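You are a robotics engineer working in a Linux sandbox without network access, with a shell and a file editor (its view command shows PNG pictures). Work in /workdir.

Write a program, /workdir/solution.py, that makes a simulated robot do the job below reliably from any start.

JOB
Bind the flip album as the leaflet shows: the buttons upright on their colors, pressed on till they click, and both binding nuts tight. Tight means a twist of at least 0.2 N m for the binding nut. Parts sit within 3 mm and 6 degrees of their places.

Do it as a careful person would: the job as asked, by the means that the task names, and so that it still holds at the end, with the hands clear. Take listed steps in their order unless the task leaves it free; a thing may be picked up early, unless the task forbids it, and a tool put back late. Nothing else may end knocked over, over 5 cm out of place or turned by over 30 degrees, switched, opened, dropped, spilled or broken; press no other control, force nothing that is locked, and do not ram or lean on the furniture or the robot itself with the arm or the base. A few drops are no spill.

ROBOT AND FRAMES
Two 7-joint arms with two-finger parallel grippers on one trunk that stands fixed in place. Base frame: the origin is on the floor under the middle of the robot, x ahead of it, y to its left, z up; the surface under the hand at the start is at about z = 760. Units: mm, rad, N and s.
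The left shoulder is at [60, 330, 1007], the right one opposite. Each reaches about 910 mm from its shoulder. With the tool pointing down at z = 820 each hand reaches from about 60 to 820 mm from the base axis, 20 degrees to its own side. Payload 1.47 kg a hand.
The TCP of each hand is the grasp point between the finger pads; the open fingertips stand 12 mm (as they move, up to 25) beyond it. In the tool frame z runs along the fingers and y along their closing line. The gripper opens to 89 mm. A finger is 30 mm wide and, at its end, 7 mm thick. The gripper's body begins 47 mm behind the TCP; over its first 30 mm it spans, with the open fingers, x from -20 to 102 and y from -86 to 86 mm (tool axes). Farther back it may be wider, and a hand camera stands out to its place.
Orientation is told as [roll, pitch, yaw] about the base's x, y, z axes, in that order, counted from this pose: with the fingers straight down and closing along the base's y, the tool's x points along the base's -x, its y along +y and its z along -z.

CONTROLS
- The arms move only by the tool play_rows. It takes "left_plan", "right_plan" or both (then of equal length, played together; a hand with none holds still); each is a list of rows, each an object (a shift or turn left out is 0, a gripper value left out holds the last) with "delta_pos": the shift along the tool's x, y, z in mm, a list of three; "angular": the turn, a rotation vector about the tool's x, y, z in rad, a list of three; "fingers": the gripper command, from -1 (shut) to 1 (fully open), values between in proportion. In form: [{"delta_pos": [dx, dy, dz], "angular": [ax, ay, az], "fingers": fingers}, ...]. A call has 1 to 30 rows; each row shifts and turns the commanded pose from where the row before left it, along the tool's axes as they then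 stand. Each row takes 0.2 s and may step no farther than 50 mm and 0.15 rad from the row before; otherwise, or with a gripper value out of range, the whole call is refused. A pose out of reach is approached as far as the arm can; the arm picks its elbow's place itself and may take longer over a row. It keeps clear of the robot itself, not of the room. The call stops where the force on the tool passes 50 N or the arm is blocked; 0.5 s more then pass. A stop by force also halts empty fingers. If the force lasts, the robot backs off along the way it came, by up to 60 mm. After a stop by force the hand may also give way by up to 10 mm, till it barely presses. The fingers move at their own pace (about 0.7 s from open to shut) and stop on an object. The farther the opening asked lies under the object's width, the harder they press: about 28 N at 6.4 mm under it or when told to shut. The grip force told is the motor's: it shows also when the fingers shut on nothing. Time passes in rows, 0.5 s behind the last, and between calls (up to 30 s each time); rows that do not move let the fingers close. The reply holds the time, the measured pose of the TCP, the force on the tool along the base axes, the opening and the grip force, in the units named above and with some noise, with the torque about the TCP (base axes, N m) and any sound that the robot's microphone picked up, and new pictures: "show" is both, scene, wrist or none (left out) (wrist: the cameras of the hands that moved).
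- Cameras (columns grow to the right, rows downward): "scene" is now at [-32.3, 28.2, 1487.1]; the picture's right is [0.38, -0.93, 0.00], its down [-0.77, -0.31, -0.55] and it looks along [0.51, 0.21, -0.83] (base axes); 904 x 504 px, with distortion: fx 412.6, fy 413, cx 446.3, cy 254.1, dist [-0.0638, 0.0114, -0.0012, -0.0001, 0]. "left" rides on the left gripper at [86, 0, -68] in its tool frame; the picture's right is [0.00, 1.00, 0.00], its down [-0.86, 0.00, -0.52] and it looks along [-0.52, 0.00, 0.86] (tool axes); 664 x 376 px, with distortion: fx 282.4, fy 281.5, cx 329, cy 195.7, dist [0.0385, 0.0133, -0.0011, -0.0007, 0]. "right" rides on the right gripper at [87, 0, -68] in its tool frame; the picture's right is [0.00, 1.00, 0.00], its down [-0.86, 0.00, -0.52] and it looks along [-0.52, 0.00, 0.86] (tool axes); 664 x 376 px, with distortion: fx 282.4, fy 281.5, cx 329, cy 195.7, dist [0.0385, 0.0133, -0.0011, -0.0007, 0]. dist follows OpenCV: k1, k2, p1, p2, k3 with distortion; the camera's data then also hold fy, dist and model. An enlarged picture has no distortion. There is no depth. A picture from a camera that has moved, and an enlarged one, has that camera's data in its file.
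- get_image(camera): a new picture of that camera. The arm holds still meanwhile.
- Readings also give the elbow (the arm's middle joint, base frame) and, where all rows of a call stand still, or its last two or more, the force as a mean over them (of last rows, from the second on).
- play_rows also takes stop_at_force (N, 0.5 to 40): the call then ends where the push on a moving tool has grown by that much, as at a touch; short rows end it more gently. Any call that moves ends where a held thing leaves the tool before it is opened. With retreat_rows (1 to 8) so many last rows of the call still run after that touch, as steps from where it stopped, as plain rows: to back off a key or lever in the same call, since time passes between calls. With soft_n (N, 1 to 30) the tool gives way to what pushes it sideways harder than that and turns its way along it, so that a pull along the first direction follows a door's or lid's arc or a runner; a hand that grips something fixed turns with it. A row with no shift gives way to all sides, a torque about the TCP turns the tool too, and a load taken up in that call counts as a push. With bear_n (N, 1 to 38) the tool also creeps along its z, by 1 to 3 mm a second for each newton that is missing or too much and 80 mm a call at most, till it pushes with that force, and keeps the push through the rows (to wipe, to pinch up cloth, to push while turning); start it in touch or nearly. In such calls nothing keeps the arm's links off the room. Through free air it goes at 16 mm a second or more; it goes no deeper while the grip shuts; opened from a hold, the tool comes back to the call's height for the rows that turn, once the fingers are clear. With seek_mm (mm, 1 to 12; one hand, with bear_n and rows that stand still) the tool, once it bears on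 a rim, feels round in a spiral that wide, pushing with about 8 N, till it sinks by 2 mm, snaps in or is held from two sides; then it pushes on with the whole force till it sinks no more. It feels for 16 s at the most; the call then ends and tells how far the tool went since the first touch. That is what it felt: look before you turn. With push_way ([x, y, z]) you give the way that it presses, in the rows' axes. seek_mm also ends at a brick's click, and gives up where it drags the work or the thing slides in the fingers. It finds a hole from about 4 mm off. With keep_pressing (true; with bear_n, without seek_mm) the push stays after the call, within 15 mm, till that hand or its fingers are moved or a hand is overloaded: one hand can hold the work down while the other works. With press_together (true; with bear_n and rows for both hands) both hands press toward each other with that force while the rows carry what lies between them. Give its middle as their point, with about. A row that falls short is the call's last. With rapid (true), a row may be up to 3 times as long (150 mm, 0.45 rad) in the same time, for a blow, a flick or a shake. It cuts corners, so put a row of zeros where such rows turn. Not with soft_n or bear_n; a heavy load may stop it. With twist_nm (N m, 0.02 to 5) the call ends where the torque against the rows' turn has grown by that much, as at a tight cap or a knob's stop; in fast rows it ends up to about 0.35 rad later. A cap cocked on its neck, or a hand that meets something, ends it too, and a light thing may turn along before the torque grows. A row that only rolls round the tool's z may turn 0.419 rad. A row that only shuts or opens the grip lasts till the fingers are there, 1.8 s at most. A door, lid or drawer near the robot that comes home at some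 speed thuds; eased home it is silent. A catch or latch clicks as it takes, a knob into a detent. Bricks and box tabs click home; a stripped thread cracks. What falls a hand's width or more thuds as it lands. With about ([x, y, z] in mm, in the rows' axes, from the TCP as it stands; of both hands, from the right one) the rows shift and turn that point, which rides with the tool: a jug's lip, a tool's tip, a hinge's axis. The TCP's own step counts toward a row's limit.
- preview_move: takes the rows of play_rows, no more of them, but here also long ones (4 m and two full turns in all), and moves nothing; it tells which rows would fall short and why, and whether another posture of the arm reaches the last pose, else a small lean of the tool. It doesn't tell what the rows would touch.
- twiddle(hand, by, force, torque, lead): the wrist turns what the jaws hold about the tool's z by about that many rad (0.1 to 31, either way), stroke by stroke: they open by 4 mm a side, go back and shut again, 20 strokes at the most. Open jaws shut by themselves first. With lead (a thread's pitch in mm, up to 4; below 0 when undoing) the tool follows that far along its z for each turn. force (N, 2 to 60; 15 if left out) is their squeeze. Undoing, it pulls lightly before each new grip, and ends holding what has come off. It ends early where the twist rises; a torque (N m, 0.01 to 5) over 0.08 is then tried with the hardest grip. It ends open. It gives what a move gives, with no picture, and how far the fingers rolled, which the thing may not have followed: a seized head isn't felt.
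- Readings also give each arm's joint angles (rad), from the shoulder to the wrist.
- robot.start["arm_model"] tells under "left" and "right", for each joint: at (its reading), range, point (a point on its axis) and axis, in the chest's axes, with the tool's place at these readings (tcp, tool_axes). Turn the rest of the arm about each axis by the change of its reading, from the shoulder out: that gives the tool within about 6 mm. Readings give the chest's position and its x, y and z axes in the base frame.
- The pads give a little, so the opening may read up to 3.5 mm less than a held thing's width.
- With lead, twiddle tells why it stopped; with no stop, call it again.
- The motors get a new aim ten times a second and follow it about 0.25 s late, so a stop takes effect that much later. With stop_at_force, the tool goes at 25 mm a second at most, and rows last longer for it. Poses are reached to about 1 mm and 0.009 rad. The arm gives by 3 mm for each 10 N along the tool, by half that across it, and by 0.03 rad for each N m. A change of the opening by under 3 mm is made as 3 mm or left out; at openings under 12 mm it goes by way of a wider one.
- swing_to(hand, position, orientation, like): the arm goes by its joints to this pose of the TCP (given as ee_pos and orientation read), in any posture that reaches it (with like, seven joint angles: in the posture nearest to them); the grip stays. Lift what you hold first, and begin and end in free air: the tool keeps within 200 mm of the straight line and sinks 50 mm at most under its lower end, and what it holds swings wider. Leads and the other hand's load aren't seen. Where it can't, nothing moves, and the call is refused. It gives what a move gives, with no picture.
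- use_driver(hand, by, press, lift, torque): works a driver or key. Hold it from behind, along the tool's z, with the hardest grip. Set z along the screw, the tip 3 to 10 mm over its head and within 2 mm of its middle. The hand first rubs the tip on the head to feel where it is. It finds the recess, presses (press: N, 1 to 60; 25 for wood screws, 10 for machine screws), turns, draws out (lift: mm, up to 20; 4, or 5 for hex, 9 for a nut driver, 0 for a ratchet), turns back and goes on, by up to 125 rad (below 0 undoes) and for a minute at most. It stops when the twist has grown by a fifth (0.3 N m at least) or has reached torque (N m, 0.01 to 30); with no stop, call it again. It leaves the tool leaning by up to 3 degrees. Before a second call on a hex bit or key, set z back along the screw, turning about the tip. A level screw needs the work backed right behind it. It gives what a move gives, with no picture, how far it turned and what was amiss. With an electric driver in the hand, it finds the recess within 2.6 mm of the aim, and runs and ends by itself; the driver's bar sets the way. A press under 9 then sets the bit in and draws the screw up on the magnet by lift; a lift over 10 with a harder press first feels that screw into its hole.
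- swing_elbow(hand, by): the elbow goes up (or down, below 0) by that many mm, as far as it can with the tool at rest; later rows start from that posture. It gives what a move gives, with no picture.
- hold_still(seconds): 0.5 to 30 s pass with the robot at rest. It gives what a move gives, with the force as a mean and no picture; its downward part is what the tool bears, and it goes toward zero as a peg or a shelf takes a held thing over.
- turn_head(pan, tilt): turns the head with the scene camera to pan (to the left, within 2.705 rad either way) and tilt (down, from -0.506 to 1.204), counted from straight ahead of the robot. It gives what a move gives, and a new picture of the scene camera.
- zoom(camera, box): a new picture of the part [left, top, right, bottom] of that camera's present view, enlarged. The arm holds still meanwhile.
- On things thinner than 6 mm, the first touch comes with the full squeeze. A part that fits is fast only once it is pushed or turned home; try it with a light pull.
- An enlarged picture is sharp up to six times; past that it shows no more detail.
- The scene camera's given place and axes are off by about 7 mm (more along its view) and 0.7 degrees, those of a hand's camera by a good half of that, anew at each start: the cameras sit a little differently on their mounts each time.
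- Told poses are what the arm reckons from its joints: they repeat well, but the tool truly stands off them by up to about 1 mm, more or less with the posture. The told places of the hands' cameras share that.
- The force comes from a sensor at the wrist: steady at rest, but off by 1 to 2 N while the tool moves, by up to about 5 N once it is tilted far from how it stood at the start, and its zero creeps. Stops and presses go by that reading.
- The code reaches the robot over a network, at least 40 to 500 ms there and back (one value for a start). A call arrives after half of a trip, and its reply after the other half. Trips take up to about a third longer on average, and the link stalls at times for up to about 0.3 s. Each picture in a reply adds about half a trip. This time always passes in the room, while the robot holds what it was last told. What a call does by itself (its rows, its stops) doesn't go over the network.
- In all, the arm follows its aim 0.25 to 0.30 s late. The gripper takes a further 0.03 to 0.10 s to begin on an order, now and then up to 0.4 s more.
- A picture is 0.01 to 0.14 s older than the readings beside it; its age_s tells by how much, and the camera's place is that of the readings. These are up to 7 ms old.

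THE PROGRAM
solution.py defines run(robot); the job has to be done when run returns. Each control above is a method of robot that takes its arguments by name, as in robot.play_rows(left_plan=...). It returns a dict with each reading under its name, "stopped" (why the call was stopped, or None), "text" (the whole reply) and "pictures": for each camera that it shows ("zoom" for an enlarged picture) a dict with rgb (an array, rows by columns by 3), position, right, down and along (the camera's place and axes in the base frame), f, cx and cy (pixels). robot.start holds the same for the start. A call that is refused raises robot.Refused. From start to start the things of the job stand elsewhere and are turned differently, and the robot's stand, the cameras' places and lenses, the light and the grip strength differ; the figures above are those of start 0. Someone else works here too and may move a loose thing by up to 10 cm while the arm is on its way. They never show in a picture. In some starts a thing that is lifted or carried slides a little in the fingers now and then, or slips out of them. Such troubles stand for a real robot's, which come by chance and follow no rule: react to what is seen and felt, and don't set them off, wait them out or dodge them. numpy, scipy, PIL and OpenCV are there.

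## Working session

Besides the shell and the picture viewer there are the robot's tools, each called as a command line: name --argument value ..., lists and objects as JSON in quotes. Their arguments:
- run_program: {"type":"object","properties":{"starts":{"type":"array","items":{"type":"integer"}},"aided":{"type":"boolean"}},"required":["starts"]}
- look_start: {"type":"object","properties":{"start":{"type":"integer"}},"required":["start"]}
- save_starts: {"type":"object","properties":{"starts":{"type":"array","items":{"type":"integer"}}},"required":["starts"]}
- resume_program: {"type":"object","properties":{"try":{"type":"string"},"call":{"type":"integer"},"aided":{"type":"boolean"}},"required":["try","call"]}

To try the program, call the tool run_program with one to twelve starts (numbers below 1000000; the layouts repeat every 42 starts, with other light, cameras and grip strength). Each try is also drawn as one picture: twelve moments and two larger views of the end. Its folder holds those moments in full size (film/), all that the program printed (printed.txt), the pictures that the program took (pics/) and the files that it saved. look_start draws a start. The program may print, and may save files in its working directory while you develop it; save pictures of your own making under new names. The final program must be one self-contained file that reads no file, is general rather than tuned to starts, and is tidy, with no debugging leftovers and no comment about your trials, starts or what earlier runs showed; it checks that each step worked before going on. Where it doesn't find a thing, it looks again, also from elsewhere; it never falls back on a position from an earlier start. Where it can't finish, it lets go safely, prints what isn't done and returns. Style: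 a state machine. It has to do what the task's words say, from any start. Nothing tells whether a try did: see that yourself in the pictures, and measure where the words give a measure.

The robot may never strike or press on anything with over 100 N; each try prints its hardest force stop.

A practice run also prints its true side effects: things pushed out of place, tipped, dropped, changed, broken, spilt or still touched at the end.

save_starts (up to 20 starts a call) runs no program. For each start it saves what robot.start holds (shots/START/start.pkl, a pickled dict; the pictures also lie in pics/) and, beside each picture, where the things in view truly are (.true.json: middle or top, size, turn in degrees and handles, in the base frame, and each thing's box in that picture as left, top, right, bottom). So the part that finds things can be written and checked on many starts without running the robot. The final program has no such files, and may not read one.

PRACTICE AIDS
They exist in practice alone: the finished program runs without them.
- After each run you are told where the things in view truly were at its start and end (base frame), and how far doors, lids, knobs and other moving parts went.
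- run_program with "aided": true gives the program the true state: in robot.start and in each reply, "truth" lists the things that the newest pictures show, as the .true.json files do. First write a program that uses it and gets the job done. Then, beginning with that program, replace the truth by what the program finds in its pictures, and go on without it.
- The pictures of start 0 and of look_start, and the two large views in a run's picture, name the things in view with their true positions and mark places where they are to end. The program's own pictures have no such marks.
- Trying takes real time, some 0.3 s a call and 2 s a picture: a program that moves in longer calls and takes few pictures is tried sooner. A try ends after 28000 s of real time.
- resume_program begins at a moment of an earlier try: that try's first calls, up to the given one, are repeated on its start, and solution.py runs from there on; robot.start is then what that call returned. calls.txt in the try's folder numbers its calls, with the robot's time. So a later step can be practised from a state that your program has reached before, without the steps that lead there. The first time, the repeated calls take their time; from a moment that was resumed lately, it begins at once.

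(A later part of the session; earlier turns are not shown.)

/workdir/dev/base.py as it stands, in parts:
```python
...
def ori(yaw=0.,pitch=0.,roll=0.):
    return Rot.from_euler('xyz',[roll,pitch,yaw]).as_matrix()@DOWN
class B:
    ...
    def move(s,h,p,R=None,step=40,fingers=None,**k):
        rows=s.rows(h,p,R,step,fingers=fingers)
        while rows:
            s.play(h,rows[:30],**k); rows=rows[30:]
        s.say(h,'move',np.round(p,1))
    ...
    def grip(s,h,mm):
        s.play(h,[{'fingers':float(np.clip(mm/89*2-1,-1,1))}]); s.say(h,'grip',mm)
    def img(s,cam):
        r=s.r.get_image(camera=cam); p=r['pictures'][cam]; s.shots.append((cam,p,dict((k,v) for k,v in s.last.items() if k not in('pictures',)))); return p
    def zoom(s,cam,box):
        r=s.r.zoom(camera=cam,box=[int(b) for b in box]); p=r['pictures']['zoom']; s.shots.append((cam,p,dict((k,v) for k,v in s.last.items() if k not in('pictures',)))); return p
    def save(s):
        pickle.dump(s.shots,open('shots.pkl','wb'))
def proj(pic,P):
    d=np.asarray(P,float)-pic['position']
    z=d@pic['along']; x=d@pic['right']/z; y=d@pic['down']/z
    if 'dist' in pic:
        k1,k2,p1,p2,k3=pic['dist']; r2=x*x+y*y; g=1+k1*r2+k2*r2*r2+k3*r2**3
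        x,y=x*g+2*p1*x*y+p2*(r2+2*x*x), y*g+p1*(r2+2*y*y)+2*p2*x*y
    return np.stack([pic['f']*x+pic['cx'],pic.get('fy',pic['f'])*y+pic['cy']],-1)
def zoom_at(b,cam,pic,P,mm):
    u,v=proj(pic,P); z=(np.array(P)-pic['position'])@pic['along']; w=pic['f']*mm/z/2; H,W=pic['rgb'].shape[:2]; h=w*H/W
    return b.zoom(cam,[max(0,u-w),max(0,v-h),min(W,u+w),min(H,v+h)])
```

run_program --starts '[0,1,2,3,4,5,6,7,8,9]' --aided true

```text
start 0: the program ran to its end; ended at 9 s after 6 calls; force stops 0; side effects: none; picture: runs/005_start0/film.png
truly, at the start (base frame, mm): spacer strip middle [387.0, -140.0, 778.0], turned -90.0 degrees; green album page middle [423.0, 345.0, 779.0], turned -90.0 degrees; spacer strip middle [431.0, -140.0, 778.0], turned -90.0 degrees; cream album page middle [527.0, 500.0, 779.0], turned -90.0 degrees; spacer strip middle [475.0, -140.0, 778.0], turned -90.0 degrees; purple album page middle [423.0, 15.0, 779.0], turned -90.0 degrees; spacer strip middle [519.0, -140.0, 778.0], turned -90.0 degrees; orange album page middle [423.0, 500.0, 779.0], turned -90.0 degrees; spacer strip middle [563.0, -140.0, 778.0], turned -90.0 degrees; album front cover middle [527.0, 345.0, 778.0], turned -90.0 degrees; washer middle [395.0, 210.0, 776.0], turned -90.0 degrees; washer middle [395.0, 150.0, 776.0], turned -90.0 degrees; pumpkin button middle [354.0, 18.0, 769.0], turned -111.0 degrees; ghost button middle [606.0, 75.0, 765.0], turned 5.0 degrees; cat button middle [552.0, -6.0, 771.0], turned 70.0 degrees; bat button middle [584.0, 306.0, 771.0], turned 86.0 degrees
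truly, at the end (base frame, mm): spacer strip middle [387.0, -140.0, 778.0], turned -90.0 degrees; green album page middle [423.0, 345.0, 779.0], turned -90.0 degrees; spacer strip middle [431.0, -140.0, 778.0], turned -90.0 degrees; cream album page middle [527.0, 500.0, 779.0], turned -90.0 degrees; spacer strip middle [475.0, -140.0, 778.0], turned -90.0 degrees; purple album page middle [423.0, 15.0, 779.0], turned -90.0 degrees; spacer strip middle [519.0, -140.0, 778.0], turned -90.0 degrees; orange album page middle [423.0, 500.0, 779.0], turned -90.0 degrees; spacer strip middle [563.0, -140.0, 778.0], turned -90.0 degrees; album front cover middle [527.0, 345.0, 778.0], turned -90.0 degrees; washer middle [395.0, 210.0, 776.0], turned -90.0 degrees; washer middle [395.0, 150.0, 776.0], turned -90.0 degrees; pumpkin button middle [354.0, 18.0, 769.0], turned -111.0 degrees; ghost button middle [606.0, 75.0, 765.0], turned 5.0 degrees; cat button middle [552.0, -6.0, 771.0], turned 70.0 degrees; bat button middle [584.0, 306.0, 771.0], turned 86.0 degrees
3.3 left move [ 330  540 1060] -> [329.8, 539.0, 1061.2] [0.0, 0.0, -0.002] F [0.2, -0.1, 0.2] T [0.02, 0.02, 0.0] w 88.8 0.1 None
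6.5 right move [ 330 -540 1060] -> [329.4, -540.1, 1059.9] [0.0, 0.002, -0.003] F [0.1, 0.4, -0.4] T [-0.06, 0.02, 0.0] w 88.8 0.1 None

start 1: the program ran to its end; ended at 8 s after 6 calls; force stops 0; side effects: none; picture: runs/005_start1/film.png
truly, at the start (base frame, mm): spacer strip middle [387.0, -140.0, 778.0], turned -90.0 degrees; green album page middle [423.0, 345.0, 779.0], turned -90.0 degrees; spacer strip middle [431.0, -140.0, 778.0], turned -90.0 degrees; cream album page middle [527.0, 500.0, 779.0], turned -90.0 degrees; spacer strip middle [475.0, -140.0, 778.0], turned -90.0 degrees; purple album page middle [423.0, 15.0, 779.0], turned -90.0 degrees; spacer strip middle [519.0, -140.0, 778.0], turned -90.0 degrees; orange album page middle [423.0, 500.0, 779.0], turned -90.0 degrees; spacer strip middle [563.0, -140.0, 778.0], turned -90.0 degrees; album front cover middle [527.0, 345.0, 778.0], turned -90.0 degrees; washer middle [395.0, 210.0, 776.0], turned -90.0 degrees; washer middle [395.0, 150.0, 776.0], turned -90.0 degrees; pumpkin button middle [508.0, 73.0, 771.0], turned 131.0 degrees; ghost button middle [582.0, -20.0, 771.0], turned 95.0 degrees; cat button middle [601.0, 102.0, 768.0], turned 57.0 degrees; bat button middle [593.0, 43.0, 770.0], turned -15.0 degrees
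truly, at the end (base frame, mm): spacer strip middle [387.0, -140.0, 778.0], turned -90.0 degrees; green album page middle [423.0, 345.0, 779.0], turned -90.0 degrees; spacer strip middle [431.0, -140.0, 778.0], turned -90.0 degrees; cream album page middle [527.0, 500.0, 779.0], turned -90.0 degrees; spacer strip middle [475.0, -140.0, 778.0], turned -90.0 degrees; purple album page middle [423.0, 15.0, 779.0], turned -90.0 degrees; spacer strip middle [519.0, -140.0, 778.0], turned -90.0 degrees; orange album page middle [423.0, 500.0, 779.0], turned -90.0 degrees; spacer strip middle [563.0, -140.0, 778.0], turned -90.0 degrees; album front cover middle [527.0, 345.0, 778.0], turned -90.0 degrees; washer middle [395.0, 210.0, 776.0], turned -90.0 degrees; washer middle [395.0, 150.0, 776.0], turned -90.0 degrees; pumpkin button middle [508.0, 73.0, 771.0], turned 131.0 degrees; ghost button middle [582.0, -20.0, 771.0], turned 95.0 degrees; cat button middle [601.0, 102.0, 768.0], turned 57.0 degrees; bat button middle [593.0, 43.0, 770.0], turned -15.0 degrees
3.4 left move [ 330  540 1060] -> [329.7, 539.5, 1059.7] [0.0, 0.0, 0.0] F [0.1, -0.1, -0.1] T [0.01, 0.02, -0.01] w 88.8 0.1 None
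6.7 right move [ 330 -540 1060] -> [329.9, -539.1, 1060.6] [0.0, -0.002, 0.0] F [0.2, 0.2, 0.1] T [-0.02, 0.03, -0.01] w 88.8 0.1 None

start 2: the program ran to its end; ended at 9 s after 6 calls; force stops 0; side effects: none; picture: runs/005_start2/film.png
truly, at the start (base frame, mm): spacer strip middle [387.0, -240.0, 778.0], turned -90.0 degrees; green album page middle [423.0, 245.0, 779.0], turned -90.0 degrees; spacer strip middle [431.0, -240.0, 778.0], turned -90.0 degrees; cream album page middle [527.0, 400.0, 779.0], turned -90.0 degrees; spacer strip middle [475.0, -240.0, 778.0], turned -90.0 degrees; purple album page middle [423.0, -85.0, 779.0], turned -90.0 degrees; spacer strip middle [519.0, -240.0, 778.0], turned -90.0 degrees; orange album page middle [423.0, 400.0, 779.0], turned -90.0 degrees; spacer strip middle [563.0, -240.0, 778.0], turned -90.0 degrees; album front cover middle [527.0, 245.0, 778.0], turned -90.0 degrees; washer middle [395.0, 110.0, 776.0], turned -90.0 degrees; washer middle [395.0, 50.0, 776.0], turned -90.0 degrees; pumpkin button middle [609.0, -39.0, 765.0], turned -71.0 degrees; ghost button middle [355.0, 55.0, 769.0], turned 27.0 degrees; cat button middle [517.0, -64.0, 771.0], turned 171.0 degrees; bat button middle [595.0, 204.0, 769.0], turned 8.0 degrees
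truly, at the end (base frame, mm): spacer strip middle [387.0, -240.0, 778.0], turned -90.0 degrees; green album page middle [423.0, 245.0, 779.0], turned -90.0 degrees; spacer strip middle [431.0, -240.0, 778.0], turned -90.0 degrees; cream album page middle [527.0, 400.0, 779.0], turned -90.0 degrees; spacer strip middle [475.0, -240.0, 778.0], turned -90.0 degrees; purple album page middle [423.0, -85.0, 779.0], turned -90.0 degrees; spacer strip middle [519.0, -240.0, 778.0], turned -90.0 degrees; orange album page middle [423.0, 400.0, 779.0], turned -90.0 degrees; spacer strip middle [563.0, -240.0, 778.0], turned -90.0 degrees; album front cover middle [527.0, 245.0, 778.0], turned -90.0 degrees; washer middle [395.0, 110.0, 776.0], turned -90.0 degrees; washer middle [395.0, 50.0, 776.0], turned -90.0 degrees; pumpkin button middle [609.0, -39.0, 765.0], turned -71.0 degrees; ghost button middle [355.0, 55.0, 769.0], turned 27.0 degrees; cat button middle [517.0, -64.0, 771.0], turned 171.0 degrees; bat button middle [595.0, 204.0, 769.0], turned 8.0 degrees
3.0 left move [ 330  540 1060] -> [330.5, 540.3, 1058.9] [-0.005, -0.002, -0.002] F [0.0, -0.3, 0.3] T [0.04, 0.0, 0.0] w 88.8 0.1 None
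5.1 right move [ 330 -540 1060] -> [329.9, -540.4, 1060.1] [0.004, -0.002, -0.002] F [0.2, 0.3, -0.2] T [-0.04, 0.03, 0.0] w 88.8 0.0 None

start 3: the program ran to its end; ended at 8 s after 6 calls; force stops 0; side effects: none; picture: runs/005_start3/film.png
truly, at the start (base frame, mm): spacer strip middle [337.0, -90.0, 778.0], turned -90.0 degrees; green album page middle [373.0, 395.0, 779.0], turned -90.0 degrees; spacer strip middle [381.0, -90.0, 778.0], turned -90.0 degrees; cream album page middle [477.0, 550.0, 779.0], turned -90.0 degrees; spacer strip middle [425.0, -90.0, 778.0], turned -90.0 degrees; purple album page middle [373.0, 65.0, 779.0], turned -90.0 degrees; spacer strip middle [469.0, -90.0, 778.0], turned -90.0 degrees; orange album page middle [373.0, 550.0, 779.0], turned -90.0 degrees; spacer strip middle [513.0, -90.0, 778.0], turned -90.0 degrees; album front cover middle [477.0, 395.0, 778.0], turned -90.0 degrees; washer middle [345.0, 260.0, 776.0], turned -90.0 degrees; washer middle [345.0, 200.0, 776.0], turned -90.0 degrees; pumpkin button middle [467.0, 93.0, 771.0], turned -131.0 degrees; ghost button middle [543.0, 88.0, 770.0], turned 115.0 degrees; cat button middle [547.0, 250.0, 768.0], turned -12.0 degrees; bat button middle [505.0, 271.0, 771.0], turned 57.0 degrees
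truly, at the end (base frame, mm): spacer strip middle [337.0, -90.0, 778.0], turned -90.0 degrees; green album page middle [373.0, 395.0, 779.0], turned -90.0 degrees; spacer strip middle [381.0, -90.0, 778.0], turned -90.0 degrees; cream album page middle [477.0, 550.0, 779.0], turned -90.0 degrees; spacer strip middle [425.0, -90.0, 778.0], turned -90.0 degrees; purple album page middle [373.0, 65.0, 779.0], turned -90.0 degrees; spacer strip middle [469.0, -90.0, 778.0], turned -90.0 degrees; orange album page middle [373.0, 550.0, 779.0], turned -90.0 degrees; spacer strip middle [513.0, -90.0, 778.0], turned -90.0 degrees; album front cover middle [477.0, 395.0, 778.0], turned -90.0 degrees; washer middle [345.0, 260.0, 776.0], turned -90.0 degrees; washer middle [345.0, 200.0, 776.0], turned -90.0 degrees; pumpkin button middle [467.0, 93.0, 771.0], turned -131.0 degrees; ghost button middle [543.0, 88.0, 770.0], turned 115.0 degrees; cat button middle [547.0, 250.0, 768.0], turned -12.0 degrees; bat button middle [505.0, 271.0, 771.0], turned 57.0 degrees
2.4 left move [ 330  540 1060] -> [329.7, 540.6, 1060.0] [-0.004, -0.002, 0.0] F [0.0, 0.1, 0.1] T [-0.01, 0.0, 0.0] w 88.7 0.1 None
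6.2 right move [ 330 -540 1060] -> [330.1, -539.2, 1060.9] [0.0, -0.002, 0.002] F [-0.3, 0.1, 0.0] T [-0.01, -0.04, 0.0] w 88.7 0.0 None

start 4: the program ran to its end; ended at 8 s after 6 calls; force stops 0; side effects: none; picture: runs/005_start4/film.png
truly, at the start (base frame, mm): spacer strip middle [387.0, -90.0, 778.0], turned -90.0 degrees; green album page middle [423.0, 395.0, 779.0], turned -90.0 degrees; spacer strip middle [431.0, -90.0, 778.0], turned -90.0 degrees; cream album page middle [527.0, 550.0, 779.0], turned -90.0 degrees; spacer strip middle [475.0, -90.0, 778.0], turned -90.0 degrees; purple album page middle [423.0, 65.0, 779.0], turned -90.0 degrees; spacer strip middle [519.0, -90.0, 778.0], turned -90.0 degrees; orange album page middle [423.0, 550.0, 779.0], turned -90.0 degrees; spacer strip middle [563.0, -90.0, 778.0], turned -90.0 degrees; album front cover middle [527.0, 395.0, 778.0], turned -90.0 degrees; washer middle [395.0, 260.0, 776.0], turned -90.0 degrees; washer middle [395.0, 200.0, 776.0], turned -90.0 degrees; pumpkin button middle [388.0, 300.0, 771.0], turned -39.0 degrees; ghost button middle [604.0, 252.0, 765.0], turned 1.0 degrees; cat button middle [549.0, 252.0, 771.0], turned -47.0 degrees; bat button middle [589.0, 37.0, 771.0], turned 146.0 degrees
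truly, at the end (base frame, mm): spacer strip middle [387.0, -90.0, 778.0], turned -90.0 degrees; green album page middle [423.0, 395.0, 779.0], turned -90.0 degrees; spacer strip middle [431.0, -90.0, 778.0], turned -90.0 degrees; cream album page middle [527.0, 550.0, 779.0], turned -90.0 degrees; spacer strip middle [475.0, -90.0, 778.0], turned -90.0 degrees; purple album page middle [423.0, 65.0, 779.0], turned -90.0 degrees; spacer strip middle [519.0, -90.0, 778.0], turned -90.0 degrees; orange album page middle [423.0, 550.0, 779.0], turned -90.0 degrees; spacer strip middle [563.0, -90.0, 778.0], turned -90.0 degrees; album front cover middle [527.0, 395.0, 778.0], turned -90.0 degrees; washer middle [395.0, 260.0, 776.0], turned -90.0 degrees; washer middle [395.0, 200.0, 776.0], turned -90.0 degrees; pumpkin button middle [388.0, 300.0, 771.0], turned -39.0 degrees; ghost button middle [604.0, 252.0, 765.0], turned 1.0 degrees; cat button middle [549.0, 252.0, 771.0], turned -47.0 degrees; bat button middle [589.0, 37.0, 771.0], turned 146.0 degrees
3.0 left move [ 330  540 1060] -> [331.0, 539.5, 1059.9] [0.003, 0.0, -0.002] F [0.0, 0.1, 0.0] T [-0.01, 0.0, 0.0] w 88.9 0.0 None
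6.0 right move [ 330 -540 1060] -> [330.6, -540.5, 1059.9] [0.004, 0.0, 0.002] F [0.0, 0.7, 0.6] T [-0.09, 0.01, 0.0] w 88.9 0.1 None

start 5: the program ran to its end; ended at 6 s after 6 calls; force stops 0; side effects: none; picture: runs/005_start5/film.png
truly, at the start (base frame, mm): spacer strip middle [537.0, -240.0, 778.0], turned -90.0 degrees; green album page middle [573.0, 245.0, 779.0], turned -90.0 degrees; spacer strip middle [581.0, -240.0, 778.0], turned -90.0 degrees; cream album page middle [677.0, 400.0, 779.0], turned -90.0 degrees; spacer strip middle [625.0, -240.0, 778.0], turned -90.0 degrees; purple album page middle [573.0, -85.0, 779.0], turned -90.0 degrees; spacer strip middle [669.0, -240.0, 778.0], turned -90.0 degrees; orange album page middle [573.0, 400.0, 779.0], turned -90.0 degrees; spacer strip middle [713.0, -240.0, 778.0], turned -90.0 degrees; album front cover middle [677.0, 245.0, 778.0], turned -90.0 degrees; washer middle [545.0, 110.0, 776.0], turned -90.0 degrees; washer middle [545.0, 50.0, 776.0], turned -90.0 degrees; pumpkin button middle [503.0, -193.0, 768.0], turned -24.0 degrees; ghost button middle [725.0, 3.0, 771.0], turned 40.0 degrees; cat button middle [632.0, -36.0, 771.0], turned -51.0 degrees; bat button middle [755.0, -300.0, 765.0], turned -137.0 degrees
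truly, at the end (base frame, mm): spacer strip middle [537.0, -240.0, 778.0], turned -90.0 degrees; green album page middle [573.0, 245.0, 779.0], turned -90.0 degrees; spacer strip middle [581.0, -240.0, 778.0], turned -90.0 degrees; cream album page middle [677.0, 400.0, 779.0], turned -90.0 degrees; spacer strip middle [625.0, -240.0, 778.0], turned -90.0 degrees; purple album page middle [573.0, -85.0, 779.0], turned -90.0 degrees; spacer strip middle [669.0, -240.0, 778.0], turned -90.0 degrees; orange album page middle [573.0, 400.0, 779.0], turned -90.0 degrees; spacer strip middle [713.0, -240.0, 778.0], turned -90.0 degrees; album front cover middle [677.0, 245.0, 778.0], turned -90.0 degrees; washer middle [545.0, 110.0, 776.0], turned -90.0 degrees; washer middle [545.0, 50.0, 776.0], turned -90.0 degrees; pumpkin button middle [503.0, -193.0, 768.0], turned -24.0 degrees; ghost button middle [725.0, 3.0, 771.0], turned 40.0 degrees; cat button middle [632.0, -36.0, 771.0], turned -51.0 degrees; bat button middle [755.0, -300.0, 765.0], turned -137.0 degrees
1.4 left move [ 330  540 1060] -> [329.5, 540.1, 1059.3] [0.0, -0.001, 0.0] F [-0.2, -0.4, -0.3] T [0.06, -0.03, 0.01] w 88.7 0.0 None
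3.9 right move [ 330 -540 1060] -> [329.9, -540.3, 1059.9] [0.004, -0.002, -0.002] F [-0.2, 0.2, 0.1] T [-0.02, -0.02, 0.01] w 88.7 0.1 None

start 6: the program ran to its end; ended at 9 s after 6 calls; force stops 0; side effects: none; picture: runs/005_start6/film.png
truly, at the start (base frame, mm): spacer strip middle [437.0, -140.0, 778.0], turned -90.0 degrees; green album page middle [473.0, 345.0, 779.0], turned -90.0 degrees; spacer strip middle [481.0, -140.0, 778.0], turned -90.0 degrees; cream album page middle [577.0, 500.0, 779.0], turned -90.0 degrees; spacer strip middle [525.0, -140.0, 778.0], turned -90.0 degrees; purple album page middle [473.0, 15.0, 779.0], turned -90.0 degrees; spacer strip middle [569.0, -140.0, 778.0], turned -90.0 degrees; orange album page middle [473.0, 500.0, 779.0], turned -90.0 degrees; spacer strip middle [613.0, -140.0, 778.0], turned -90.0 degrees; album front cover middle [577.0, 345.0, 778.0], turned -90.0 degrees; washer middle [445.0, 210.0, 776.0], turned -90.0 degrees; washer middle [445.0, 150.0, 776.0], turned -90.0 degrees; pumpkin button middle [570.0, -3.0, 771.0], turned -147.0 degrees; ghost button middle [523.0, -229.0, 769.0], turned 67.0 degrees; cat button middle [419.0, -52.0, 771.0], turned -81.0 degrees; bat button middle [531.0, 100.0, 771.0], turned 104.0 degrees
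truly, at the end (base frame, mm): spacer strip middle [437.0, -140.0, 778.0], turned -90.0 degrees; green album page middle [473.0, 345.0, 779.0], turned -90.0 degrees; spacer strip middle [481.0, -140.0, 778.0], turned -90.0 degrees; cream album page middle [577.0, 500.0, 779.0], turned -90.0 degrees; spacer strip middle [525.0, -140.0, 778.0], turned -90.0 degrees; purple album page middle [473.0, 15.0, 779.0], turned -90.0 degrees; spacer strip middle [569.0, -140.0, 778.0], turned -90.0 degrees; orange album page middle [473.0, 500.0, 779.0], turned -90.0 degrees; spacer strip middle [613.0, -140.0, 778.0], turned -90.0 degrees; album front cover middle [577.0, 345.0, 778.0], turned -90.0 degrees; washer middle [445.0, 210.0, 776.0], turned -90.0 degrees; washer middle [445.0, 150.0, 776.0], turned -90.0 degrees; pumpkin button middle [570.0, -3.0, 771.0], turned -147.0 degrees; ghost button middle [523.0, -229.0, 769.0], turned 67.0 degrees; cat button middle [419.0, -52.0, 771.0], turned -81.0 degrees; bat button middle [531.0, 100.0, 771.0], turned 104.0 degrees
3.4 left move [ 330  540 1060] -> [330.6, 538.6, 1059.8] [0.002, -0.002, 0.0] F [-0.8, 0.3, 0.2] T [-0.05, -0.12, -0.01] w 88.8 0.1 None
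6.8 right move [ 330 -540 1060] -> [330.7, -540.0, 1059.8] [-0.003, 0.0, 0.0] F [-0.1, 0.0, -0.1] T [0.0, -0.02, 0.0] w 88.8 0.0 None

start 7: the program ran to its end; ended at 7 s after 6 calls; force stops 0; side effects: none; picture: runs/005_start7/film.png
truly, at the start (base frame, mm): spacer strip middle [487.0, -340.0, 778.0], turned -90.0 degrees; green album page middle [523.0, 145.0, 779.0], turned -90.0 degrees; spacer strip middle [531.0, -340.0, 778.0], turned -90.0 degrees; cream album page middle [627.0, 300.0, 779.0], turned -90.0 degrees; spacer strip middle [575.0, -340.0, 778.0], turned -90.0 degrees; purple album page middle [523.0, -185.0, 779.0], turned -90.0 degrees; spacer strip middle [619.0, -340.0, 778.0], turned -90.0 degrees; orange album page middle [523.0, 300.0, 779.0], turned -90.0 degrees; spacer strip middle [663.0, -340.0, 778.0], turned -90.0 degrees; album front cover middle [627.0, 145.0, 778.0], turned -90.0 degrees; washer middle [495.0, 10.0, 776.0], turned -90.0 degrees; washer middle [495.0, -50.0, 776.0], turned -90.0 degrees; pumpkin button middle [694.0, -181.0, 770.0], turned 145.0 degrees; ghost button middle [457.0, -162.0, 770.0], turned 45.0 degrees; cat button middle [585.0, -212.0, 771.0], turned 28.0 degrees; bat button middle [694.0, -109.0, 770.0], turned -102.0 degrees
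truly, at the end (base frame, mm): spacer strip middle [487.0, -340.0, 778.0], turned -90.0 degrees; green album page middle [523.0, 145.0, 779.0], turned -90.0 degrees; spacer strip middle [531.0, -340.0, 778.0], turned -90.0 degrees; cream album page middle [627.0, 300.0, 779.0], turned -90.0 degrees; spacer strip middle [575.0, -340.0, 778.0], turned -90.0 degrees; purple album page middle [523.0, -185.0, 779.0], turned -90.0 degrees; spacer strip middle [619.0, -340.0, 778.0], turned -90.0 degrees; orange album page middle [523.0, 300.0, 779.0], turned -90.0 degrees; spacer strip middle [663.0, -340.0, 778.0], turned -90.0 degrees; album front cover middle [627.0, 145.0, 778.0], turned -90.0 degrees; washer middle [495.0, 10.0, 776.0], turned -90.0 degrees; washer middle [495.0, -50.0, 776.0], turned -90.0 degrees; pumpkin button middle [694.0, -181.0, 770.0], turned 145.0 degrees; ghost button middle [457.0, -162.0, 770.0], turned 45.0 degrees; cat button middle [585.0, -212.0, 771.0], turned 28.0 degrees; bat button middle [694.0, -109.0, 770.0], turned -102.0 degrees
3.2 left move [ 330  540 1060] -> [330.2, 540.6, 1059.2] [-0.002, 0.0, 0.0] F [-0.1, 0.4, -0.3] T [-0.05, -0.02, 0.0] w 88.8 0.1 None
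5.4 right move [ 330 -540 1060] -> [330.0, -540.5, 1059.9] [0.009, -0.003, 0.004] F [0.0, 0.1, 0.0] T [0.0, 0.01, 0.01] w 88.8 0.1 None

start 8: the program ran to its end; ended at 8 s after 6 calls; force stops 0; side effects: none; picture: runs/005_start8/film.png
truly, at the start (base frame, mm): spacer strip middle [387.0, -90.0, 778.0], turned -90.0 degrees; green album page middle [423.0, 395.0, 779.0], turned -90.0 degrees; spacer strip middle [431.0, -90.0, 778.0], turned -90.0 degrees; cream album page middle [527.0, 550.0, 779.0], turned -90.0 degrees; spacer strip middle [475.0, -90.0, 778.0], turned -90.0 degrees; purple album page middle [423.0, 65.0, 779.0], turned -90.0 degrees; spacer strip middle [519.0, -90.0, 778.0], turned -90.0 degrees; orange album page middle [423.0, 550.0, 779.0], turned -90.0 degrees; spacer strip middle [563.0, -90.0, 778.0], turned -90.0 degrees; album front cover middle [527.0, 395.0, 778.0], turned -90.0 degrees; washer middle [395.0, 260.0, 776.0], turned -90.0 degrees; washer middle [395.0, 200.0, 776.0], turned -90.0 degrees; pumpkin button middle [516.0, 59.0, 771.0], turned 174.0 degrees; ghost button middle [571.0, 34.0, 771.0], turned 103.0 degrees; cat button middle [548.0, 176.0, 771.0], turned 65.0 degrees; bat button middle [432.0, 212.0, 771.0], turned 94.0 degrees
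truly, at the end (base frame, mm): spacer strip middle [387.0, -90.0, 778.0], turned -90.0 degrees; green album page middle [423.0, 395.0, 779.0], turned -90.0 degrees; spacer strip middle [431.0, -90.0, 778.0], turned -90.0 degrees; cream album page middle [527.0, 550.0, 779.0], turned -90.0 degrees; spacer strip middle [475.0, -90.0, 778.0], turned -90.0 degrees; purple album page middle [423.0, 65.0, 779.0], turned -90.0 degrees; spacer strip middle [519.0, -90.0, 778.0], turned -90.0 degrees; orange album page middle [423.0, 550.0, 779.0], turned -90.0 degrees; spacer strip middle [563.0, -90.0, 778.0], turned -90.0 degrees; album front cover middle [527.0, 395.0, 778.0], turned -90.0 degrees; washer middle [395.0, 260.0, 776.0], turned -90.0 degrees; washer middle [395.0, 200.0, 776.0], turned -90.0 degrees; pumpkin button middle [516.0, 59.0, 771.0], turned 174.0 degrees; ghost button middle [571.0, 34.0, 771.0], turned 103.0 degrees; cat button middle [548.0, 176.0, 771.0], turned 65.0 degrees; bat button middle [432.0, 212.0, 771.0], turned 94.0 degrees
2.8 left move [ 330  540 1060] -> [329.0, 540.8, 1059.8] [-0.002, 0.0, 0.0] F [0.3, -0.2, 0.0] T [0.03, 0.03, 0.01] w 88.7 0.2 None
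5.8 right move [ 330 -540 1060] -> [330.1, -539.5, 1059.1] [0.004, -0.002, 0.0] F [0.4, 0.1, -0.1] T [-0.01, 0.06, -0.01] w 88.7 0.1 None

start 9: the program ran to its end; ended at 8 s after 6 calls; force stops 0; side effects: none; picture: runs/005_start9/film.png
truly, at the start (base frame, mm): spacer strip middle [337.0, -140.0, 778.0], turned -90.0 degrees; green album page middle [373.0, 345.0, 779.0], turned -90.0 degrees; spacer strip middle [381.0, -140.0, 778.0], turned -90.0 degrees; cream album page middle [477.0, 500.0, 779.0], turned -90.0 degrees; spacer strip middle [425.0, -140.0, 778.0], turned -90.0 degrees; purple album page middle [373.0, 15.0, 779.0], turned -90.0 degrees; spacer strip middle [469.0, -140.0, 778.0], turned -90.0 degrees; orange album page middle [373.0, 500.0, 779.0], turned -90.0 degrees; spacer strip middle [513.0, -140.0, 778.0], turned -90.0 degrees; album front cover middle [477.0, 345.0, 778.0], turned -90.0 degrees; washer middle [345.0, 210.0, 776.0], turned -90.0 degrees; washer middle [345.0, 150.0, 776.0], turned -90.0 degrees; pumpkin button middle [558.0, 35.0, 765.0], turned 62.0 degrees; ghost button middle [552.0, 223.0, 765.0], turned -33.0 degrees; cat button middle [488.0, 121.0, 771.0], turned 103.0 degrees; bat button middle [535.0, -38.0, 771.0], turned -3.0 degrees
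truly, at the end (base frame, mm): spacer strip middle [337.0, -140.0, 778.0], turned -90.0 degrees; green album page middle [373.0, 345.0, 779.0], turned -90.0 degrees; spacer strip middle [381.0, -140.0, 778.0], turned -90.0 degrees; cream album page middle [477.0, 500.0, 779.0], turned -90.0 degrees; spacer strip middle [425.0, -140.0, 778.0], turned -90.0 degrees; purple album page middle [373.0, 15.0, 779.0], turned -90.0 degrees; spacer strip middle [469.0, -140.0, 778.0], turned -90.0 degrees; orange album page middle [373.0, 500.0, 779.0], turned -90.0 degrees; spacer strip middle [513.0, -140.0, 778.0], turned -90.0 degrees; album front cover middle [477.0, 345.0, 778.0], turned -90.0 degrees; washer middle [345.0, 210.0, 776.0], turned -90.0 degrees; washer middle [345.0, 150.0, 776.0], turned -90.0 degrees; pumpkin button middle [558.0, 35.0, 765.0], turned 62.0 degrees; ghost button middle [552.0, 223.0, 765.0], turned -33.0 degrees; cat button middle [488.0, 121.0, 771.0], turned 103.0 degrees; bat button middle [535.0, -38.0, 771.0], turned -3.0 degrees
2.5 left move [ 330  540 1060] -> [330.4, 540.3, 1059.3] [-0.003, -0.002, 0.0] F [0.1, -0.4, 0.3] T [0.05, 0.01, 0.0] w 88.8 0.0 None
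5.2 right move [ 330 -540 1060] -> [329.5, -539.9, 1060.3] [0.004, -0.002, 0.0] F [0.0, -0.1, 0.2] T [0.03, 0.0, 0.0] w 88.8 0.1 None
```

```bash
ls /workdir/runs
```

```text
002_start1
003_start0
004_start0
005_start0
005_start1
005_start2
005_start3
005_start4
005_start5
005_start6
005_start7
005_start8
005_start9
```

```bash
cd /workdir; cat > dev/ortho.py <<'E'
import sys; sys.path.insert(0,'/workdir/dev')
from base import *
def ortho(pic,x0,x1,y0,y1,z,res):
    xs=np.arange(x1,x0,-res); ys=np.arange(y1,y0,-res)
    P=np.stack(np.broadcast_arrays(xs[:,None],ys[None,:],z),-1)
    uv=proj(pic,P).astype(np.float32)
    H,W=pic['rgb'].shape[:2]
    ok=(uv[...,0]>=0)&(uv[...,0]<W-1)&(uv[...,1]>=0)&(uv[...,1]<H-1)
    return cv2.remap(pic['rgb'],uv[...,0],uv[...,1],cv2.INTER_CUBIC),ok
if __name__=='__main__':
    from PIL import Image
    out=[]
    for s in sys.argv[1:]:
        sh=pickle.load(open(f'/workdir/runs/{s}/shots.pkl','rb')); tr=pickle.load(open(f'/workdir/runs/{s}/truth.pkl','rb'))
        c=[t for t in tr if t['name']=='purple album page'][0]['centre']; ox,oy=c[0]-423,c[1]-15
        M=None
        for k in (1,3,2):
            im,ok=ortho(sh[k][1],330+ox,640+ox,-260+oy,610+oy,772.,0.5)
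            if M is None: M=im
            else: M[ok]=im[ok]
        out.append(M)
    Image.fromarray(np.vstack(out)).save('/workdir/pics/m.png')
E
python3 dev/ortho.py 005_start0 005_start2 005_start3
```

```text
(no output)
```

View /workdir/pics/m.png

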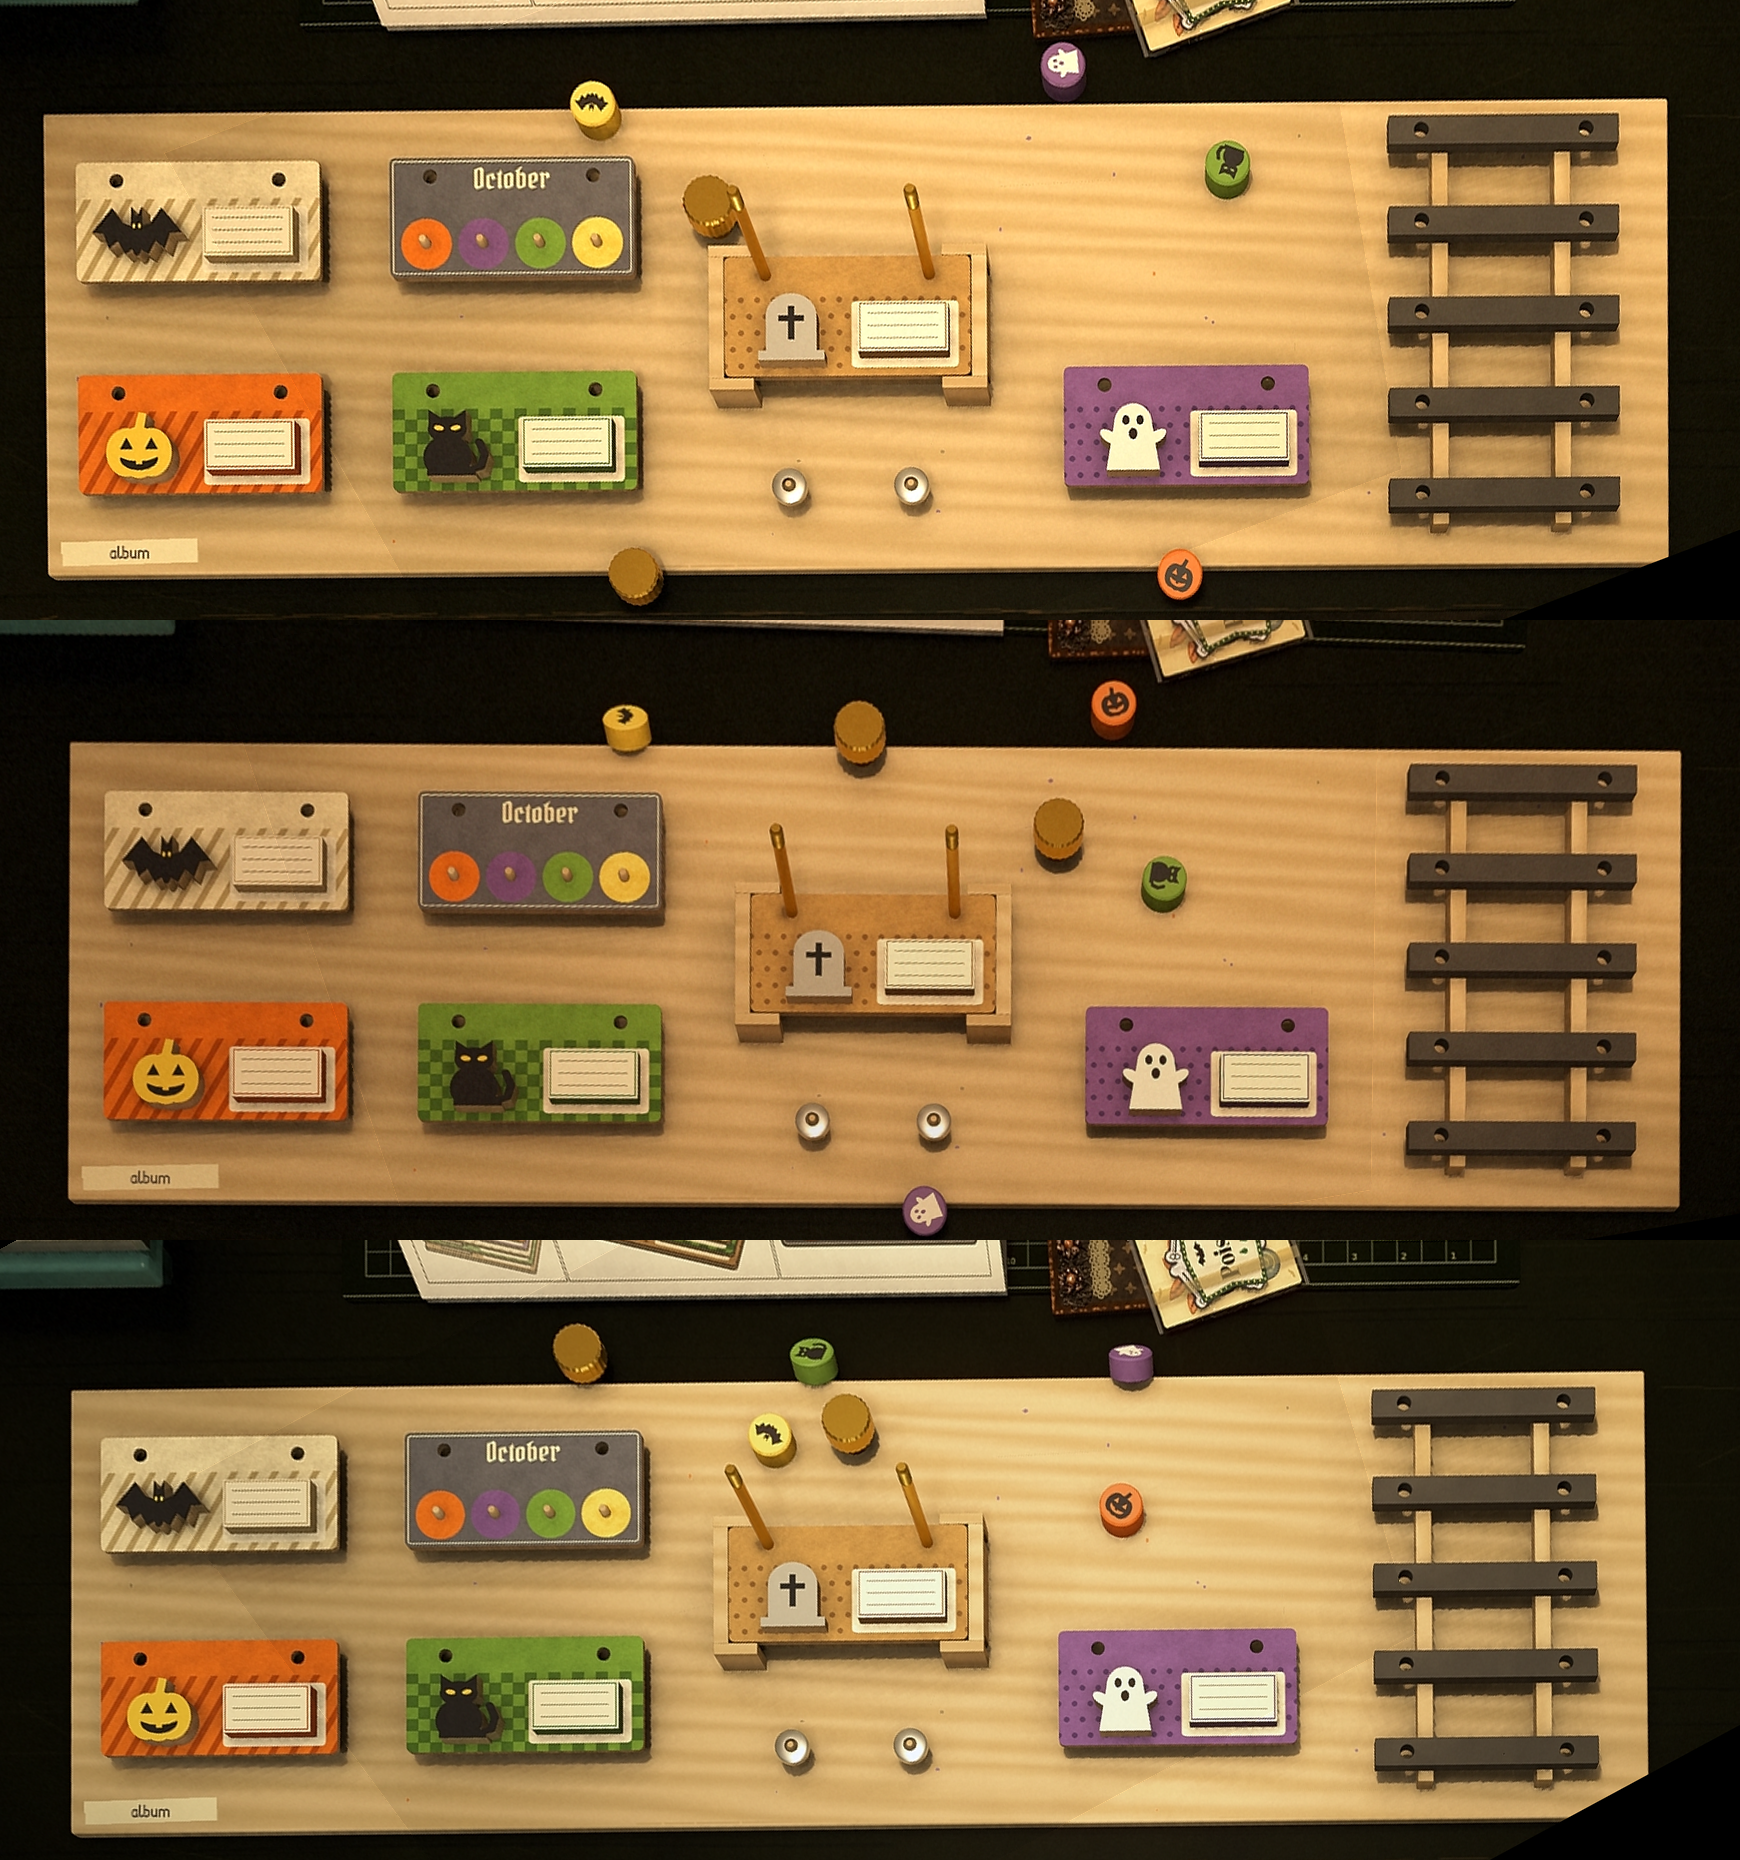

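```bash
cd /workdir; python3 dev/ortho.py 005_start1 005_start4 005_start5 005_start6 005_start7 005_start8 005_start9; python3 -c "
from PIL import Image
import numpy as np
a=np.array(Image.open('pics/m.png'))
t=[a[i*620:(i+1)*620] for i in range(7)]+[a[:620]*0]
Image.fromarray(np.vstack([np.hstack(t[i:i+2]) for i in (0,2,4,6)])).resize((1900,1354),Image.LANCZOS).save('pics/m.png')"
```

```text
(no output)
```

View /workdir/pics/m.png

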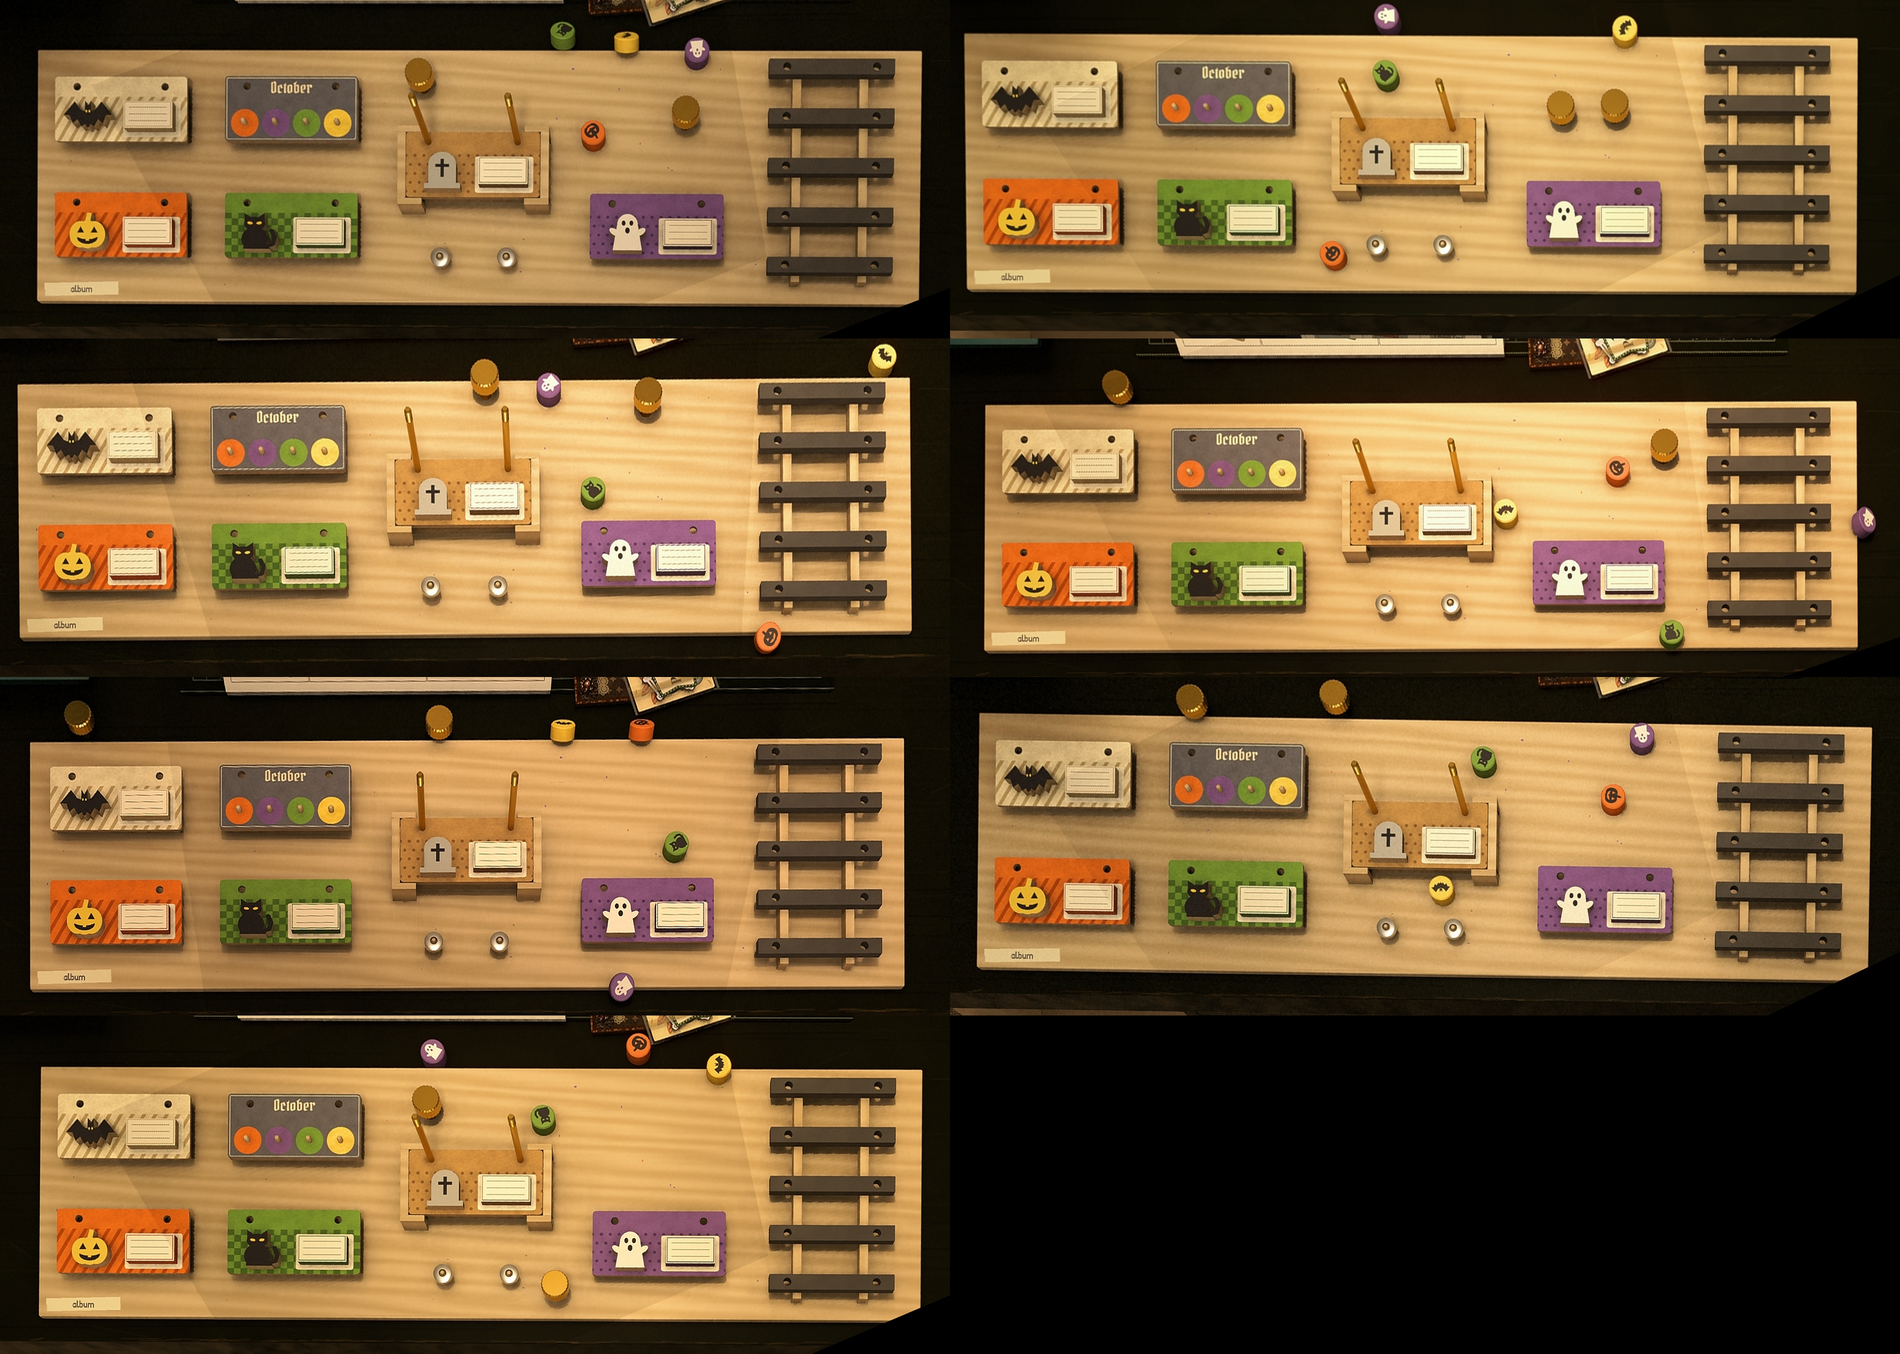

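```bash
cd /workdir; cat >> dev/base.py <<'E'
def look(b,h,P,yaw,alpha=22,D=160,mm=160,pitch=0.):
    R=ori(yaw)@Rot.from_rotvec([0,pitch,0]).as_matrix(); a=np.radians(alpha)
    d=R@np.array([-np.sin(a),0,np.cos(a)])
    cam=np.array(P,float)-D*d
    b.move(h,cam-R@np.array([86,0,-68.]),R)
    p=b.img(h)
    return p,zoom_at(b,h,p,P,mm)
E
cat dev/base.py > solution.py; cat >> solution.py <<'E'
def run(robot):
    b=B(robot)
    out=B.say; B.say=lambda *a:None
    b.move('right',[330,-540,1060])
    h='left'
    G=[423,345,778]
    for yaw,al,D in ((0,22,160),(0,35,220),(0.8,20,170),(1.57,25,170),(2.4,20,170),(3.14,22,170)):
        look(b,h,G,yaw,al,D,190 if yaw%3.14>0.1 else 160)
    J=[495,180,790]
    for yaw,al,D in ((3.14,22,175),(1.57,25,190),(0.8,25,190),(0,22,175),(0,35,200)):
        look(b,h,J,yaw,al,D,230)
    look(b,h,[527,345,778],0,22,160,160)
    look(b,h,[527,345,778],1.57,30,180,220)
    look(b,h,[527,500,778],0,22,160,160)
    look(b,h,[423,500,778],0,22,160,160)
    look(b,h,[423,15,778],0,22,160,160)
    look(b,h,[409,-140,781],0,22,160,160)
    look(b,h,[409,-140,781],1.57,30,180,220)
    # fingers over bare board
    b.move(h,[540,20,850],ori(1.57)); b.move(h,[540,-30,815],ori(1.57))
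    for w in (89,58,30,14):
        b.grip(h,w); p=b.img(h)
        b.zoom(h,[130,150,530,376])
    b.grip(h,0)
    b.move(h,[520,40,800],ori(1.57))
    for k in range(2):
        b.move(h,[520,40,780],ori(1.57),step=1.5,stop_at_force=2); out(b,h,'touch')
        b.last=robot.hold_still(seconds=0.5); out(b,h,'held')
        b.move(h,[520,40,800],ori(1.57))
    b.grip(h,58)
    b.move(h,[520,40,775],ori(1.57),step=1.5,stop_at_force=2); out(b,h,'touch')
    b.last=robot.hold_still(seconds=0.5); out(b,h,'held')
    b.move(h,[520,40,900],ori(1.57)); b.grip(h,89)
    # front nut, washers, button
    b.move(h,[360,280,900],ori(0))
    look(b,h,[352,290,775],0,20,140,60)
    look(b,h,[352,290,775],1.57,35,150,60,pitch=-0.0)
    look(b,h,[395,210,778],1.57,35,150,60)
    look(b,h,[395,210,778],0,15,140,60)
    b.move(h,[360,280,950],ori(0))
    b.save()
E
```

```text
(no output)
```

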